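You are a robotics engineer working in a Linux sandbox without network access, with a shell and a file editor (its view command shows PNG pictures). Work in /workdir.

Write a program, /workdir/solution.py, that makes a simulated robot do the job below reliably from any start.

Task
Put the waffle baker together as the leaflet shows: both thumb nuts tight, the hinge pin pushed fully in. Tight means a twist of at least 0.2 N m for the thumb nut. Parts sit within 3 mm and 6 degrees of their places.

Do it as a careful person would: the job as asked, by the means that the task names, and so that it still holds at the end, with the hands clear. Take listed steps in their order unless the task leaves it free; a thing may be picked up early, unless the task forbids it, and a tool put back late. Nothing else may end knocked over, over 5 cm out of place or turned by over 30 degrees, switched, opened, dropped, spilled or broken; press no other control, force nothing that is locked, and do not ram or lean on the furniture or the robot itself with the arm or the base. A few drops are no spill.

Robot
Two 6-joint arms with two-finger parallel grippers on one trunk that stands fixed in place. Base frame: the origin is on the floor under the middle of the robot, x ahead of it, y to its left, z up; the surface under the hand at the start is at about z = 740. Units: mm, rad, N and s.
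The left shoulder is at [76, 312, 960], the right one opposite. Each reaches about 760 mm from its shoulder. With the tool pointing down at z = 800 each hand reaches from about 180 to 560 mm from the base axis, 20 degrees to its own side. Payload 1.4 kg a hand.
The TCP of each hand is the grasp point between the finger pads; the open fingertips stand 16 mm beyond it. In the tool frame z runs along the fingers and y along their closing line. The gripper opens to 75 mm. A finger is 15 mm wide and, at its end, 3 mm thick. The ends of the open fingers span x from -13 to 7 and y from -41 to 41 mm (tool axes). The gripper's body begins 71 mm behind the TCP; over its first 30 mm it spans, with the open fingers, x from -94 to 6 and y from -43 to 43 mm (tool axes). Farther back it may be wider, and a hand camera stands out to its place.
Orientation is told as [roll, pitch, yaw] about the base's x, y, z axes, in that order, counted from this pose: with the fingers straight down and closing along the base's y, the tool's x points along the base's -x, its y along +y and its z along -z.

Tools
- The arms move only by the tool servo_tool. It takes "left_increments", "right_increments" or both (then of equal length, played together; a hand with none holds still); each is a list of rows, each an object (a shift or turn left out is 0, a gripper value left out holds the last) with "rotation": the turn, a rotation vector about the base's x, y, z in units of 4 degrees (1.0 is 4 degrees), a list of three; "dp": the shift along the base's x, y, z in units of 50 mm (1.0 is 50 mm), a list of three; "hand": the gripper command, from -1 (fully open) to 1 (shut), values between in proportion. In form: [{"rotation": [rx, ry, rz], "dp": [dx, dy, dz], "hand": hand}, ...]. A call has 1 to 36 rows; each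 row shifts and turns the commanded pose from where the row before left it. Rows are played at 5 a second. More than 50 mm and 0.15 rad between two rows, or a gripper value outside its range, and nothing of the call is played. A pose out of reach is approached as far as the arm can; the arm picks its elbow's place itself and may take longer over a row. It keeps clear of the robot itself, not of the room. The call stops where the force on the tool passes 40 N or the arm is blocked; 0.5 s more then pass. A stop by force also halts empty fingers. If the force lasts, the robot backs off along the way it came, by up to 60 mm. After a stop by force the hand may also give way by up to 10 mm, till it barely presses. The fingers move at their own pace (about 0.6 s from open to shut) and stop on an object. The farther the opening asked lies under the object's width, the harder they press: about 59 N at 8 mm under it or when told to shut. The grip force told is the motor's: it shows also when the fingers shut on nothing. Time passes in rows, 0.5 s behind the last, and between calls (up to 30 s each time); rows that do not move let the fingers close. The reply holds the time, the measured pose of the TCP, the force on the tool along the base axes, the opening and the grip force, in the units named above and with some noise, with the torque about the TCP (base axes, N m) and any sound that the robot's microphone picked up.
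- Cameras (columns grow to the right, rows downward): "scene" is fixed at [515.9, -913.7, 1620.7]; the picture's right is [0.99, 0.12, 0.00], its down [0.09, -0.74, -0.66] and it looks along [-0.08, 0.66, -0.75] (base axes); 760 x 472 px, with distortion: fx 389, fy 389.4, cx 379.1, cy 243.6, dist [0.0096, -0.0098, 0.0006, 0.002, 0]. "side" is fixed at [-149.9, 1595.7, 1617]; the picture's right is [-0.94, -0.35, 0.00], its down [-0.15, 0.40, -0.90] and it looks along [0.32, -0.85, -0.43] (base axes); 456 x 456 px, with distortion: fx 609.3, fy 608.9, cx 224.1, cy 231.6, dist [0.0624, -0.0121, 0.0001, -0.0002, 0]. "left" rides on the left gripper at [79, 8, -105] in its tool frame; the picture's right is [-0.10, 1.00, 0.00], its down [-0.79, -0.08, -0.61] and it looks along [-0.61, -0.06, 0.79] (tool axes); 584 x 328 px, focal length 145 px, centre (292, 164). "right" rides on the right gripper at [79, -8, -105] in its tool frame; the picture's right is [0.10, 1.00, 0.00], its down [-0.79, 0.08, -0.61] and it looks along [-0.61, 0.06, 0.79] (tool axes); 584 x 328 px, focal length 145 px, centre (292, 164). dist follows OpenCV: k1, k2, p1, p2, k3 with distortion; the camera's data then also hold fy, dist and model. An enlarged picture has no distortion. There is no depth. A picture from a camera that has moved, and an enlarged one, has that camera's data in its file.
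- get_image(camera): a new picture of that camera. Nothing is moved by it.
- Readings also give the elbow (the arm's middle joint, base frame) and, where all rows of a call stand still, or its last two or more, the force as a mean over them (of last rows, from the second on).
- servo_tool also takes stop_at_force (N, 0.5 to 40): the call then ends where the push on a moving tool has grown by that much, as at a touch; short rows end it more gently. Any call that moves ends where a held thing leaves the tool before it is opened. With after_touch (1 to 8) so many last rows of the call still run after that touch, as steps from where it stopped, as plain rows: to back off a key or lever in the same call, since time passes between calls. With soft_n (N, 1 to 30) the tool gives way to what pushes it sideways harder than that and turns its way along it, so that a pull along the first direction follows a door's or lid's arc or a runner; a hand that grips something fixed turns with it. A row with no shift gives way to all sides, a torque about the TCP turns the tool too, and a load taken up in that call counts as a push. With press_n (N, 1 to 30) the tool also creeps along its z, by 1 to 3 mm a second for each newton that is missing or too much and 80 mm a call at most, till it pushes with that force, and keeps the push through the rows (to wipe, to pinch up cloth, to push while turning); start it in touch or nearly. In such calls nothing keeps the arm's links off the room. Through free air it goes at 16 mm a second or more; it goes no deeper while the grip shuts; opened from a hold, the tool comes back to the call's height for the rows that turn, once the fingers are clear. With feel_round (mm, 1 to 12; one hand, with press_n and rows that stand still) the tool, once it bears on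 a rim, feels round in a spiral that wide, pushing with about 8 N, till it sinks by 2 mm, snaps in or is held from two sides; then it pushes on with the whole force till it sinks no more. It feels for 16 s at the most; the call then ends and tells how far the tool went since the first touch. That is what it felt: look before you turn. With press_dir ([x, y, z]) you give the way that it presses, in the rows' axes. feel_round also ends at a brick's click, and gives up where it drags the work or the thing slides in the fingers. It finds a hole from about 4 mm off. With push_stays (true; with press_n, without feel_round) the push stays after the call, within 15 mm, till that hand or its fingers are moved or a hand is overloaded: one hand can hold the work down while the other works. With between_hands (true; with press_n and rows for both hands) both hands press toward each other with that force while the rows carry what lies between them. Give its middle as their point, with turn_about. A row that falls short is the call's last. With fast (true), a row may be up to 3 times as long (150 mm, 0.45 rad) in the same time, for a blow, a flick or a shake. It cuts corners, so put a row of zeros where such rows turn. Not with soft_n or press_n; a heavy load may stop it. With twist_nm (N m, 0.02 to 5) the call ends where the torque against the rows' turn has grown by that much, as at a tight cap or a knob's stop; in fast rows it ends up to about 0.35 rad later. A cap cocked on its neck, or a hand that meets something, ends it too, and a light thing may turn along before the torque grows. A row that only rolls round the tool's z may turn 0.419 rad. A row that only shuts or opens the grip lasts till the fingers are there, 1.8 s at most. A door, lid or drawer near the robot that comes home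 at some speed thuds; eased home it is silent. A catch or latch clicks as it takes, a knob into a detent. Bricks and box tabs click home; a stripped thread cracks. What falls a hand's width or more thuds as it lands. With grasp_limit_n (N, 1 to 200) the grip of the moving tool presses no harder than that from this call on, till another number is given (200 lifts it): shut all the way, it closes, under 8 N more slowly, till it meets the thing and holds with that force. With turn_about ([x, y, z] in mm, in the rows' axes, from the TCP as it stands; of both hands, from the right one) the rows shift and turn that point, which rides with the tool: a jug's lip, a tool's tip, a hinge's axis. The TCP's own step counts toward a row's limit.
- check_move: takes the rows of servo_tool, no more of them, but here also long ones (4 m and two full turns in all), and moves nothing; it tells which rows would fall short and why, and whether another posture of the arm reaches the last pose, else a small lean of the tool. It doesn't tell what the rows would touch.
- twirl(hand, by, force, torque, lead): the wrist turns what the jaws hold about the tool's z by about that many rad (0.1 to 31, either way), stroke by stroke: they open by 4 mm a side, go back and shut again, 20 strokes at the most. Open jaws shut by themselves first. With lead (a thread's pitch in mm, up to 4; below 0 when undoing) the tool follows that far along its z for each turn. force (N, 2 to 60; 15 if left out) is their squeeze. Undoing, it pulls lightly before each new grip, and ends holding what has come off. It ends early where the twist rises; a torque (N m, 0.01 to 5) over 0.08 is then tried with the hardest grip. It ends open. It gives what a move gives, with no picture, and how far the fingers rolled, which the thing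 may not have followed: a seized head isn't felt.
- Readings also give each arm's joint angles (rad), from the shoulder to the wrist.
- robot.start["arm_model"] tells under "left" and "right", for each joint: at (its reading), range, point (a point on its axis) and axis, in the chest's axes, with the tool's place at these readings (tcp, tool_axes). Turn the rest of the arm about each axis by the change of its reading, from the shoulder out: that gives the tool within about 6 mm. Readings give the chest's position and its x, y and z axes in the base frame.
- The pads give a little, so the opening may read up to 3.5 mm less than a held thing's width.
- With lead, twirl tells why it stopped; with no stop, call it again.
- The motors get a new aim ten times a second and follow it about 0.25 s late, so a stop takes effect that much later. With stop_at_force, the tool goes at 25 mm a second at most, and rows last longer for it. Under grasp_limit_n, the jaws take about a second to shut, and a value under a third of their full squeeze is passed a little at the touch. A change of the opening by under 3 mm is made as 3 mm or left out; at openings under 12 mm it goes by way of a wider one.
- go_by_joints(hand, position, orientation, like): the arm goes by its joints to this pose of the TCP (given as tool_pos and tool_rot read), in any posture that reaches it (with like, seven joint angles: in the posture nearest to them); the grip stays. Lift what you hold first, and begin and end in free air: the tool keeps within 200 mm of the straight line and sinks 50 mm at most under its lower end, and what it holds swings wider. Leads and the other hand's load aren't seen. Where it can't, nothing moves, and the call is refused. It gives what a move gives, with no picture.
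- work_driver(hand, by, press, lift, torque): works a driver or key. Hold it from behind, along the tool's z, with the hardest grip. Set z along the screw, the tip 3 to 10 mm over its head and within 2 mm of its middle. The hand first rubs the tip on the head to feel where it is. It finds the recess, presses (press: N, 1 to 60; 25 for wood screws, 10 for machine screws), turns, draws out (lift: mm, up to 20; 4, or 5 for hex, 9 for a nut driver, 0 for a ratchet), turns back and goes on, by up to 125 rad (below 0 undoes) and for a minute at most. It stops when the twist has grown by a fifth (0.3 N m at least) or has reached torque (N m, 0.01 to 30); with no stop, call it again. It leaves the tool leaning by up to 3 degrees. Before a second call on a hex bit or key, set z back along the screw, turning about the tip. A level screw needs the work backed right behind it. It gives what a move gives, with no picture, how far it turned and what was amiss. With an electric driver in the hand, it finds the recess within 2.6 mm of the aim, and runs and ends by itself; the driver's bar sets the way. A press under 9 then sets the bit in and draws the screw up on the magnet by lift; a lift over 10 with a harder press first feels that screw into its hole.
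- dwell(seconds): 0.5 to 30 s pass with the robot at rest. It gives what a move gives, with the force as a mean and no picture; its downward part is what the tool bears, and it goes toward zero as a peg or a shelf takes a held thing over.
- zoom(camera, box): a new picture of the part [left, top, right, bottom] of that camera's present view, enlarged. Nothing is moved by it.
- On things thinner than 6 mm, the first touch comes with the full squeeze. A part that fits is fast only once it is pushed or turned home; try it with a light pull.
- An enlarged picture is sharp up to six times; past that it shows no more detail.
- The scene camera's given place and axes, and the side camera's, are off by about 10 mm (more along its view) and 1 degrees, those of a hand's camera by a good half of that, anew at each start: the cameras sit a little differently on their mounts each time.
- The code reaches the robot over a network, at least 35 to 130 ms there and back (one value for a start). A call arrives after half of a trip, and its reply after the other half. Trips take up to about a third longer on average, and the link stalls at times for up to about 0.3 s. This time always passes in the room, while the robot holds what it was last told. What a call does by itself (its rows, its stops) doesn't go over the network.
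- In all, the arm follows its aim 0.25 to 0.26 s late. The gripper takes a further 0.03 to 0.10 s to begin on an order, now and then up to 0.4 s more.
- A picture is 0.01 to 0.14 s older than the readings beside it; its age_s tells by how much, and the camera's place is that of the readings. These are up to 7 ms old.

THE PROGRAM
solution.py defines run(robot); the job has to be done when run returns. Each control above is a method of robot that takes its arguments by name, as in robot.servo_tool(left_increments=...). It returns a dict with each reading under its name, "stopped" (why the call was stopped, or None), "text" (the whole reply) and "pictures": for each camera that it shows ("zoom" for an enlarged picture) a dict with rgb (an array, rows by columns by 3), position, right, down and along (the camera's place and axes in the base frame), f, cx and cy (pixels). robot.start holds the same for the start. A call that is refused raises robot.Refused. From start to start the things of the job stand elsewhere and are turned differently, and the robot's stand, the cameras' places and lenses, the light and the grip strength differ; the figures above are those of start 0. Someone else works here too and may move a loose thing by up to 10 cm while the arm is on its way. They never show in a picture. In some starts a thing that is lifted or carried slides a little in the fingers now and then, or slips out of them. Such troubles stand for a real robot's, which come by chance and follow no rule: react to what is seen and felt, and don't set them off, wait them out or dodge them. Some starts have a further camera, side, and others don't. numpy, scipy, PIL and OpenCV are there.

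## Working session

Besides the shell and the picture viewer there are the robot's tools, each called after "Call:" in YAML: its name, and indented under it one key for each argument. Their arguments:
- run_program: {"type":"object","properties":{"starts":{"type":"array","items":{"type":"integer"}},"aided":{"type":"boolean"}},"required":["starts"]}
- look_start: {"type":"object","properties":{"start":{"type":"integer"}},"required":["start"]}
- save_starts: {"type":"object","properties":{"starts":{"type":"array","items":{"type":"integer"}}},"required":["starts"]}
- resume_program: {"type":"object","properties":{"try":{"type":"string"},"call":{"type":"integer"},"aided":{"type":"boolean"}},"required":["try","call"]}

Start 0 reads:
clock: 0.0
left_tool_pos: [243.1, 481.3, 990.9]
left_tool_rot: [0.009, 0.0, 0.002]
left_wrist_force: [0.2, -0.3, -0.8]
left_torque: [0.05, 0.0, -0.01]
left_width: 75.0
left_grasp_force: 0.1
left_joint angles: [-0.67, 0.065, 0.0, 1.714, 1.356, 1.578, -0.668]
left_elbow: [89.1, 322.9, 1223.1]
right_tool_pos: [275.7, -439.3, 1013.4]
right_tool_rot: [-0.009, 0.0, -0.003]
right_wrist_force: [1.0, 0.5, 0.7]
right_torque: [-0.02, 0.01, 0.02]
right_width: 75.0
right_grasp_force: 0.0
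right_joint angles: [-0.489, 0.089, 0.0, 1.6, 1.449, 1.578, -0.485]
right_elbow: [98.1, -320.0, 1223.0]
chest position: [-0.1, 0.0, 960.1]
chest axes: [[1.0, 0.0, 0.0], [0.0, 1.0, 0.0], [0.0, 0.0, 1.0]]
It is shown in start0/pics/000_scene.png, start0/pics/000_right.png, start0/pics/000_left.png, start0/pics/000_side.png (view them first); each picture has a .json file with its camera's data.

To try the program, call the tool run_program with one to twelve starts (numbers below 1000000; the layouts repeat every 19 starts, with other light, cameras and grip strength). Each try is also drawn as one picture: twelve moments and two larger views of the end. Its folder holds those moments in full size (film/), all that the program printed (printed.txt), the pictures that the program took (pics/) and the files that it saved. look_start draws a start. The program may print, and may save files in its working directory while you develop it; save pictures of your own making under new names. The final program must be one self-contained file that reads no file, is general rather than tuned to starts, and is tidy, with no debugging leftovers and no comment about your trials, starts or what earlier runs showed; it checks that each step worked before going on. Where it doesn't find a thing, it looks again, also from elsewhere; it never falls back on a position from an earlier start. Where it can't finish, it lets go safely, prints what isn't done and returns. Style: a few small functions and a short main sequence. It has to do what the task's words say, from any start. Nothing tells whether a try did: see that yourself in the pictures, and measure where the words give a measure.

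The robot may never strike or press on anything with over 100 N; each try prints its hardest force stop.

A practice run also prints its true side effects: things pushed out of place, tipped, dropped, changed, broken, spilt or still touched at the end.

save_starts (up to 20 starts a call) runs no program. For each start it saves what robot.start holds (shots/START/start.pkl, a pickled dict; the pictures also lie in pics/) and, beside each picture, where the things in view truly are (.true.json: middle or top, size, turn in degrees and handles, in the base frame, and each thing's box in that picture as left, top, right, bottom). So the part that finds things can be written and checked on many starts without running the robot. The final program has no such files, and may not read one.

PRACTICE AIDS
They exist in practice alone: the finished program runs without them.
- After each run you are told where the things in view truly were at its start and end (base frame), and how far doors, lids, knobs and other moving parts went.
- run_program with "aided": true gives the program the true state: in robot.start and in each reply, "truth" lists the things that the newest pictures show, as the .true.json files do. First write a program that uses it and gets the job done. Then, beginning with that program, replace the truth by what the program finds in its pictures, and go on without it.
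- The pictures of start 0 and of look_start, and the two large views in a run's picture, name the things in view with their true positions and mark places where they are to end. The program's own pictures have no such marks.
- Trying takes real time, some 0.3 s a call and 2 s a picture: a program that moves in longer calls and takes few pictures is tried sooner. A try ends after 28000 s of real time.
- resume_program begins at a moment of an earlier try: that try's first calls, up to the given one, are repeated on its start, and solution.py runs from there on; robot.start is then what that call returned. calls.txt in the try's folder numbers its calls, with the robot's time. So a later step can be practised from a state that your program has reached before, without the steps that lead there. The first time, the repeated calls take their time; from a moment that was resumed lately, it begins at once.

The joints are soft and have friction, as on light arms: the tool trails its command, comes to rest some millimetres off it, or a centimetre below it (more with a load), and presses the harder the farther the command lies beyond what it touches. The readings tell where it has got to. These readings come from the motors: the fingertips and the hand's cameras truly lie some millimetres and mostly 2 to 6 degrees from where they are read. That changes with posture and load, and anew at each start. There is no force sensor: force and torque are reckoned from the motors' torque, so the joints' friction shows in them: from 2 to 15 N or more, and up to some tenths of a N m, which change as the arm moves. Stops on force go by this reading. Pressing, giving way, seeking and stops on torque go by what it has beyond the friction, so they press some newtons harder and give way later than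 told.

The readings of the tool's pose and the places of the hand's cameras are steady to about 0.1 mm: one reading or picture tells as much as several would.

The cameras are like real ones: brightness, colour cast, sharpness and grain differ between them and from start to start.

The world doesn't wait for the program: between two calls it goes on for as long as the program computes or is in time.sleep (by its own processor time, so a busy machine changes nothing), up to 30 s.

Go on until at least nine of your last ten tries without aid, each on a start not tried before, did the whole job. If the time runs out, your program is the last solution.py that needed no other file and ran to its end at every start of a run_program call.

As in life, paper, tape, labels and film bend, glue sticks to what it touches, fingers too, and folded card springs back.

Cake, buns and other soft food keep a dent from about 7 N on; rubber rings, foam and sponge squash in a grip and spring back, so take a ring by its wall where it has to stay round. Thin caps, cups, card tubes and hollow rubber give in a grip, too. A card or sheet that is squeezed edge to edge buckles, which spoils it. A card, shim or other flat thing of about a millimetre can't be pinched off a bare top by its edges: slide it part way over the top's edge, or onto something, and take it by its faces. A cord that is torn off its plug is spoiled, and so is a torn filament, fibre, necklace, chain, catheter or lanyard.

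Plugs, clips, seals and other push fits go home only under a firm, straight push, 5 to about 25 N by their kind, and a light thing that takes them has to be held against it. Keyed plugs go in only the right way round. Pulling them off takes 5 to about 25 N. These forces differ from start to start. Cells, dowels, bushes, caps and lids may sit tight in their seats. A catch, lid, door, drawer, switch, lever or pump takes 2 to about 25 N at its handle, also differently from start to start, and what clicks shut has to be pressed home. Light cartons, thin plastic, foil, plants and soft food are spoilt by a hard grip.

```bash
cd /workdir; ls -laR . | head -60; nproc; python3 -c "import cv2, scipy, numpy; print(cv2.__version__, scipy.__version__, numpy.__version__)"; pip list 2>/dev/null
```

```text
.:
total 16
drwxr-xr-x  4 agent agent 4096 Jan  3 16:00 .
drwxr-xr-x 22 root  root  4096 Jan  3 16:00 ..
drwxr-xr-x  2 agent agent 4096 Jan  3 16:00 pics
drwxr-xr-x  3 agent agent 4096 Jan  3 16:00 start0

./pics:
total 8
drwxr-xr-x 2 agent agent 4096 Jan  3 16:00 .
drwxr-xr-x 4 agent agent 4096 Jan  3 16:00 ..

./start0:
total 12
drwxr-xr-x 3 agent agent 4096 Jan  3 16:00 .
drwxr-xr-x 4 agent agent 4096 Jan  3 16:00 ..
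drwxr-xr-x 2 agent agent 4096 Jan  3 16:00 pics

./start0/pics:
total 1376
drwxr-xr-x 2 agent agent   4096 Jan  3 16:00 .
drwxr-xr-x 3 agent agent   4096 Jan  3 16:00 ..
-rw-r--r-- 1 agent agent    196 Jan  1  1970 000_left.json
-rw-r--r-- 1 agent agent 269647 Jan  1  1970 000_left.png
-rw-r--r-- 1 agent agent    197 Jan  1  1970 000_right.json
-rw-r--r-- 1 agent agent 315525 Jan  1  1970 000_right.png
-rw-r--r-- 1 agent agent    270 Jan  1  1970 000_scene.json
-rw-r--r-- 1 agent agent 482270 Jan  1  1970 000_scene.png
-rw-r--r-- 1 agent agent    277 Jan  1  1970 000_side.json
-rw-r--r-- 1 agent agent 311126 Jan  1  1970 000_side.png
2
4.12.0 1.16.1 2.3.5
```

View /workdir/start0/pics/000_scene.png

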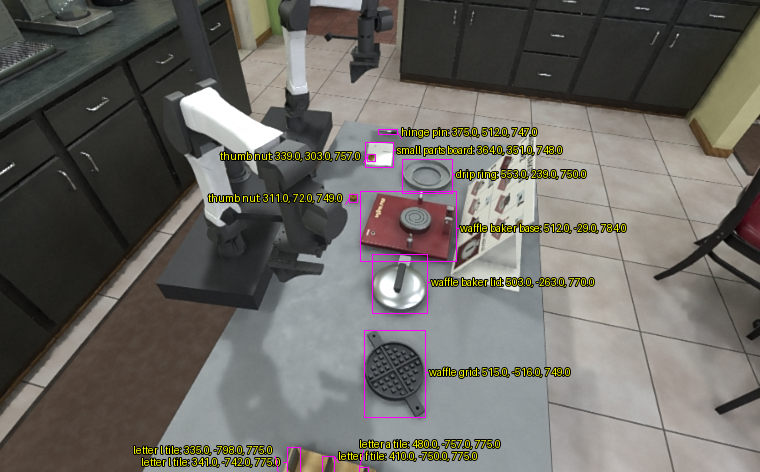

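View /workdir/start0/pics/000_right.png

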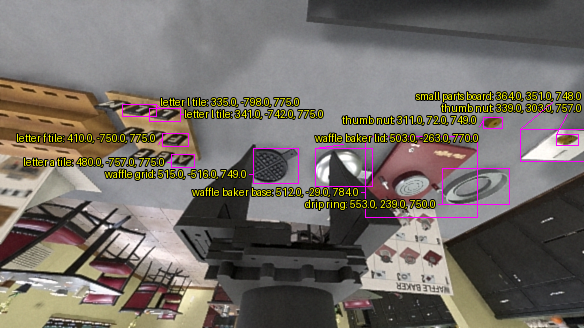

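View /workdir/start0/pics/000_left.png

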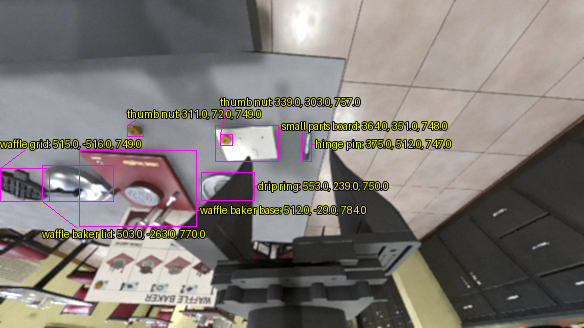

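View /workdir/start0/pics/000_side.png

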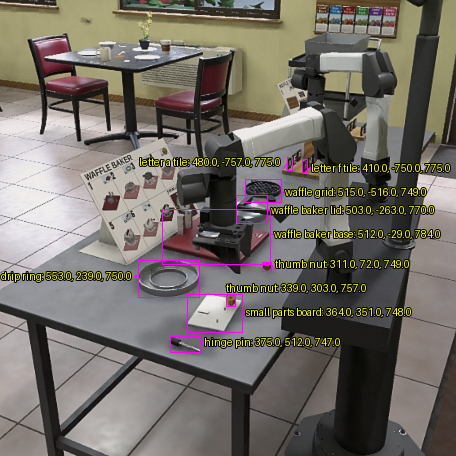

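Call:
save_starts:
  starts: [0,1,2,3,4,5,6,7,8,9,10,11,12,13,14,15,16,17,18]

```text
shots/0: start.pkl, pics/000_scene.true.json, pics/000_right.true.json, pics/000_left.true.json, pics/000_side.true.json
shots/1: start.pkl, pics/000_scene.true.json, pics/000_right.true.json, pics/000_left.true.json, pics/000_side.true.json
shots/2: start.pkl, pics/000_scene.true.json, pics/000_right.true.json, pics/000_left.true.json, pics/000_side.true.json
shots/3: start.pkl, pics/000_scene.true.json, pics/000_right.true.json, pics/000_left.true.json, pics/000_side.true.json
shots/4: start.pkl, pics/000_scene.true.json, pics/000_right.true.json, pics/000_left.true.json, pics/000_side.true.json
shots/5: start.pkl, pics/000_scene.true.json, pics/000_right.true.json, pics/000_left.true.json, pics/000_side.true.json
shots/6: start.pkl, pics/000_scene.true.json, pics/000_right.true.json, pics/000_left.true.json, pics/000_side.true.json
shots/7: start.pkl, pics/000_scene.true.json, pics/000_right.true.json, pics/000_left.true.json, pics/000_side.true.json
shots/8: start.pkl, pics/000_scene.true.json, pics/000_right.true.json, pics/000_left.true.json, pics/000_side.true.json
shots/9: start.pkl, pics/000_scene.true.json, pics/000_right.true.json, pics/000_left.true.json, pics/000_side.true.json
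shots/10: start.pkl, pics/000_scene.true.json, pics/000_right.true.json, pics/000_left.true.json, pics/000_side.true.json
shots/11: start.pkl, pics/000_scene.true.json, pics/000_right.true.json, pics/000_left.true.json, pics/000_side.true.json
shots/12: start.pkl, pics/000_scene.true.json, pics/000_right.true.json, pics/000_left.true.json, pics/000_side.true.json
shots/13: start.pkl, pics/000_scene.true.json, pics/000_right.true.json, pics/000_left.true.json, pics/000_side.true.json
shots/14: start.pkl, pics/000_scene.true.json, pics/000_right.true.json, pics/000_left.true.json, pics/000_side.true.json
shots/15: start.pkl, pics/000_scene.true.json, pics/000_right.true.json, pics/000_left.true.json, pics/000_side.true.json
shots/16: start.pkl, pics/000_scene.true.json, pics/000_right.true.json, pics/000_left.true.json, pics/000_side.true.json
shots/17: start.pkl, pics/000_scene.true.json, pics/000_right.true.json, pics/000_left.true.json, pics/000_side.true.json
shots/18: start.pkl, pics/000_scene.true.json, pics/000_right.true.json, pics/000_left.true.json, pics/000_side.true.json
```

```bash
cd /workdir; cat start0/pics/*.json; ls -R shots | head -40
```

```text
{"position": [164.5, 488.0, 1095.5], "right": [0.095, 0.9954, 0.0085], "down": [0.7881, -0.0805, 0.6104], "along": [0.6082, -0.0514, -0.7921], "f": 145.4, "cx": 292.0, "cy": 164.0, "age_s": 0.028}{"position": [195.8, -445.2, 1116.7], "right": [-0.0947, 0.9955, -0.0077], "down": [0.7875, 0.0797, 0.6111], "along": [0.609, 0.0518, -0.7915], "f": 145.4, "cx": 292.0, "cy": 164.0, "age_s": 0.047}{"position": [515.9, -913.7, 1620.7], "right": [0.9929, 0.1192, 0.0], "down": [0.089, -0.7417, -0.6648], "along": [-0.0792, 0.6601, -0.747], "f": 389.0, "cx": 379.1, "cy": 243.6, "fy": 389.4, "dist": [0.0096, -0.0098, 0.0006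, 0.002, 0], "model": "radial", "age_s": 0.02}{"position": [-149.9, 1595.7, 1617.0], "right": [-0.9355, -0.3532, 0.0], "down": [-0.1513, 0.4007, -0.9036], "along": [0.3192, -0.8454, -0.4283], "f": 609.3, "cx": 224.1, "cy": 231.6, "fy": 608.9, "dist": [0.0624, -0.0121, 0.0001, -0.0002, 0], "model": "radial", "age_s": 0.05}shots:
0
1
10
11
12
13
14
15
16
17
18
2
3
4
5
6
7
8
9

shots/0:
pics
start.pkl

shots/0/pics:
000_left.json
000_left.png
000_left.true.json
000_right.json
000_right.png
000_right.true.json
000_scene.json
000_scene.png
000_scene.true.json
000_side.json
000_side.png
000_side.true.json

shots/1:
```

```bash
cd /workdir; python3 -c "
import pickle,json
s=pickle.load(open('shots/0/start.pkl','rb'))
for k,v in s.items():
    if k=='pictures':
        for c,p in v.items(): print(c,{a:(b.shape if a=='rgb' else b) for a,b in p.items()})
    else: print(k,':',v)
"; cat shots/0/pics/000_scene.true.json
```

```text
stopped : None
text : clock: 0.0
left_tool_pos: [243.1, 481.3, 990.9]
left_tool_rot: [0.009, 0.0, 0.002]
left_wrist_force: [0.2, -0.3, -0.8]
left_torque: [0.05, 0.0, -0.01]
left_width: 75.0
left_grasp_force: 0.1
left_joint angles: [-0.67, 0.065, 0.0, 1.714, 1.356, 1.578, -0.668]
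left_elbow: [89.1, 322.9, 1223.1]
right_tool_pos: [275.7, -439.3, 1013.4]
right_tool_rot: [-0.009, 0.0, -0.003]
right_wrist_force: [1.0, 0.5, 0.7]
right_torque: [-0.02, 0.01, 0.02]
right_width: 75.0
right_grasp_force: 0.0
right_joint angles: [-0.489, 0.089, 0.0, 1.6, 1.449, 1.578, -0.485]
right_elbow: [98.1, -320.0, 1223.0]
chest position: [-0.1, 0.0, 960.1]
chest axes: [[1.0, 0.0, 0.0], [0.0, 1.0, 0.0], [0.0, 0.0, 1.0]]
clock : 0.0
left_tool_pos : [243.1, 481.3, 990.9]
left_tool_rot : [0.009, 0.0, 0.002]
left_wrist_force : [0.2, -0.3, -0.8]
left_torque : [0.05, 0.0, -0.01]
left_width : 75.0
left_grasp_force : 0.1
left_joint angles : [-0.67, 0.065, 0.0, 1.714, 1.356, 1.578, -0.668]
left_elbow : [89.1, 322.9, 1223.1]
right_tool_pos : [275.7, -439.3, 1013.4]
right_tool_rot : [-0.009, 0.0, -0.003]
right_wrist_force : [1.0, 0.5, 0.7]
right_torque : [-0.02, 0.01, 0.02]
right_width : 75.0
right_grasp_force : 0.0
right_joint angles : [-0.489, 0.089, 0.0, 1.6, 1.449, 1.578, -0.485]
right_elbow : [98.1, -320.0, 1223.0]
chest position : [-0.1, 0.0, 960.1]
chest axes : [[1.0, 0.0, 0.0], [0.0, 1.0, 0.0], [0.0, 0.0, 1.0]]
scene {'position': array([ 515.9, -913.7, 1620.7]), 'right': array([0.9929, 0.1192, 0.    ]), 'down': array([ 0.089 , -0.7417, -0.6648]), 'along': array([-0.0792,  0.6601, -0.747 ]), 'f': 389.0, 'cx': 379.1, 'cy': 243.6, 'fy': 389.4, 'dist': array([ 0.0096, -0.0098,  0.0006,  0.002 ,  0.    ]), 'model': 'radial', 'age_s': 0.02, 'rgb': (472, 760, 3)}
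right {'position': array([ 195.8, -445.2, 1116.7]), 'right': array([-0.0947,  0.9955, -0.0077]), 'down': array([0.7875, 0.0797, 0.6111]), 'along': array([ 0.609 ,  0.0518, -0.7915]), 'f': 145.4, 'cx': 292.0, 'cy': 164.0, 'age_s': 0.047, 'rgb': (328, 584, 3)}
left {'position': array([ 164.5,  488. , 1095.5]), 'right': array([0.095 , 0.9954, 0.0085]), 'down': array([ 0.7881, -0.0805,  0.6104]), 'along': array([ 0.6082, -0.0514, -0.7921]), 'f': 145.4, 'cx': 292.0, 'cy': 164.0, 'age_s': 0.028, 'rgb': (328, 584, 3)}
side {'position': array([-149.9, 1595.7, 1617. ]), 'right': array([-0.9355, -0.3532,  0.    ]), 'down': array([-0.1513,  0.4007, -0.9036]), 'along': array([ 0.3192, -0.8454, -0.4283]), 'f': 609.3, 'cx': 224.1, 'cy': 231.6, 'fy': 608.9, 'dist': array([ 0.0624, -0.0121,  0.0001, -0.0002,  0.    ]), 'model': 'radial', 'age_s': 0.05, 'rgb': (456, 456, 3)}
arm_model : {'left': {'at': [-0.67073, 0.06528, 0.0, 1.71444, 1.35682, 1.57708, -0.66829], 'range': [[-2.58309, 3.01942], [-1.53589, 2.05949], [0.0, 0.0], [0.03491, 3.05433], [-1.53589, 1.53589], [0.03491, 3.10669], [-2.05949, 2.05949]], 'point': [[60.0, 300.0, -40.9], [75.7, 312.4, 0.0], [75.7, 312.4, 0.0], [89.2, 323.1, 263.4], [286.7, 479.8, 271.3], [317.9, 504.6, 197.5], [287.0, 480.3, 162.0]], 'axis': [[0.0, 0.0, -1.0], [-0.6215, 0.7834, 0.0], [0.0, 0.0, 0.0], [-0.6215, 0.7834, 0.0], [-0.6215, 0.7834, 0.0], [0.7834, 0.6215, 0.005], [0.0, -0.0081, 1.0]], 'slides': [False, False, False, False, False, False, False], 'tcp': [243.0, 481.3, 31.0], 'tool_axes': [[-1.0, -0.0023, 0.0], [-0.0023, 1.0, 0.0081], [0.0, 0.0081, -1.0]]}, 'right': {'at': [-0.48852, 0.08814, 0.0, 1.60047, 1.44862, 1.57778, -0.48555], 'range': [[-2.58309, 3.01942], [-1.53589, 2.05949], [0.0, 0.0], [0.03491, 3.05433], [-1.53589, 1.53589], [0.03491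, 3.10669], [-2.05949, 2.05949]], 'point': [[60.0, -300.0, -40.9], [77.7, -309.4, 0.0], [77.7, -309.4, 0.0], [98.2, -320.3, 263.0], [319.3, -437.8, 293.8], [354.4, -456.5, 220.0], [319.6, -438.2, 184.5]], 'axis': [[0.0, 0.0, 1.0], [0.4693, 0.883, 0.0], [0.0, 0.0, 0.0], [0.4693, 0.883, 0.0], [0.4693, 0.883, 0.0], [-0.883, 0.4693, -0.0045], [0.0007, -0.0082, -1.0]], 'slides': [False, False, False, False, False, False, False], 'tcp': [275.7, -439.2, 53.5], 'tool_axes': [[-1.0, 0.003, -0.0007], [0.003, 1.0, -0.0082], [0.0007, -0.0082, -1.0]]}}
{"time_s": 0.0, "things": [{"name": "waffle baker base", "centre": [512.0, -29.0, 784.0], "size": [236.0, 268.0, 89.0], "yaw": -96.0, "tilt": 0, "foot_top_z": [740.0, 829.0], "box": [360, 191, 456, 261]}, {"name": "drip ring", "centre": [553.0, 239.0, 750.0], "size": [174.0, 174.0, 20.0], "yaw": 163.0, "tilt": 0, "foot_top_z": [740.0, 760.0], "box": [402, 159, 452, 193]}, {"name": "waffle grid", "centre": [515.0, -516.0, 749.0], "size": [226.0, 140.0, 18.0], "yaw": 127.0, "tilt": 0, "foot_top_z": [740.0, 758.0], "box": [364, 330, 425, 417]}, {"name": "waffle baker lid", "centre": [503.0, -263.0, 770.0], "size": [150.0, 182.0, 61.0], "yaw": -5.0, "tilt": 0, "foot_top_z": [740.0, 801.0], "box": [372, 254, 427, 313]}, {"name": "hinge pin", "centre": [375.0, 512.0, 747.0], "size": [78.0, 17.0, 17.0], "yaw": -6.0, "tilt": 5, "foot_top_z": [735.0, 758.0], "box": [378, 129, 397, 134]}, {"name": "thumb nut", "centre": [311.0, 72.0, 749.0], "size": [26.0, 26.0, 19.0], "yaw": 34.0, "tilt": 0, "foot_top_z": [740.0, 759.0], "box": [349, 194, 357, 202]}, {"name": "thumb nut", "centre": [339.0, 303.0, 757.0], "size": [26.0, 26.0, 19.0], "yaw": 85.0, "tilt": 0, "foot_top_z": [748.0, 767.0], "box": [367, 154, 375, 161]}, {"name": "small parts board",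 "centre": [364.0, 351.0, 748.0], "size": [150.0, 100.0, 16.0], "yaw": -88.0, "tilt": 0, "foot_top_z": [740.0, 756.0], "box": [365, 142, 393, 167]}, {"name": "letter l tile", "centre": [341.0, -742.0, 775.0], "size": [38.0, 7.0, 59.0], "yaw": -96.0, "tilt": 0, "foot_top_z": [746.0, 805.0], "box": [287, 447, 300, 475]}, {"name": "letter f tile", "centre": [410.0, -750.0, 775.0], "size": [38.0, 7.0, 59.0], "yaw": -96.0, "tilt": 0, "foot_top_z": [746.0, 805.0], "box": [322, 456, 334, 485]}, {"name": "letter l tile", "centre": [335.0, -798.0, 775.0], "size": [38.0, 7.0, 59.0], "yaw": -96.0, "tilt": 0, "foot_top_z": [746.0, 805.0], "box": [279, 479, 289, 491]}, {"name": "letter a tile", "centre": [480.0, -757.0, 775.0], "size": [38.0, 7.0, 59.0], "yaw": -96.0, "tilt": 0, "foot_top_z": [746.0, 805.0], "box": [359, 467, 368, 491]}]}
```

```bash
cd /workdir; mkdir -p v; python3 -c "
import cv2,numpy as np
ims=[cv2.imread(f'shots/{i}/pics/000_scene.png') for i in range(19)]
print([i.shape for i in ims])
for k in range(0,19,6):
    sub=ims[k:k+6]
    W=max(i.shape[1] for i in ims);H=max(i.shape[0] for i in ims)
    M=np.zeros((H*3,W*2,3),np.uint8)
    for j,i in enumerate(sub):
        M[(j//2)*H:(j//2)*H+i.shape[0],(j%2)*W:(j%2)*W+i.shape[1]]=i
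        cv2.putText(M,str(k+j),((j%2)*W+5,(j//2)*H+25),0,1,(0,255,255),2)
    cv2.imwrite(f'v/m{k}.png',M)
"
```

```text
[(472, 760, 3), (472, 760, 3), (472, 760, 3), (472, 760, 3), (472, 760, 3), (472, 760, 3), (472, 760, 3), (472, 760, 3), (472, 760, 3), (472, 760, 3), (472, 760, 3), (472, 760, 3), (472, 760, 3), (472, 760, 3), (472, 760, 3), (472, 760, 3), (472, 760, 3), (472, 760, 3), (472, 760, 3)]
```

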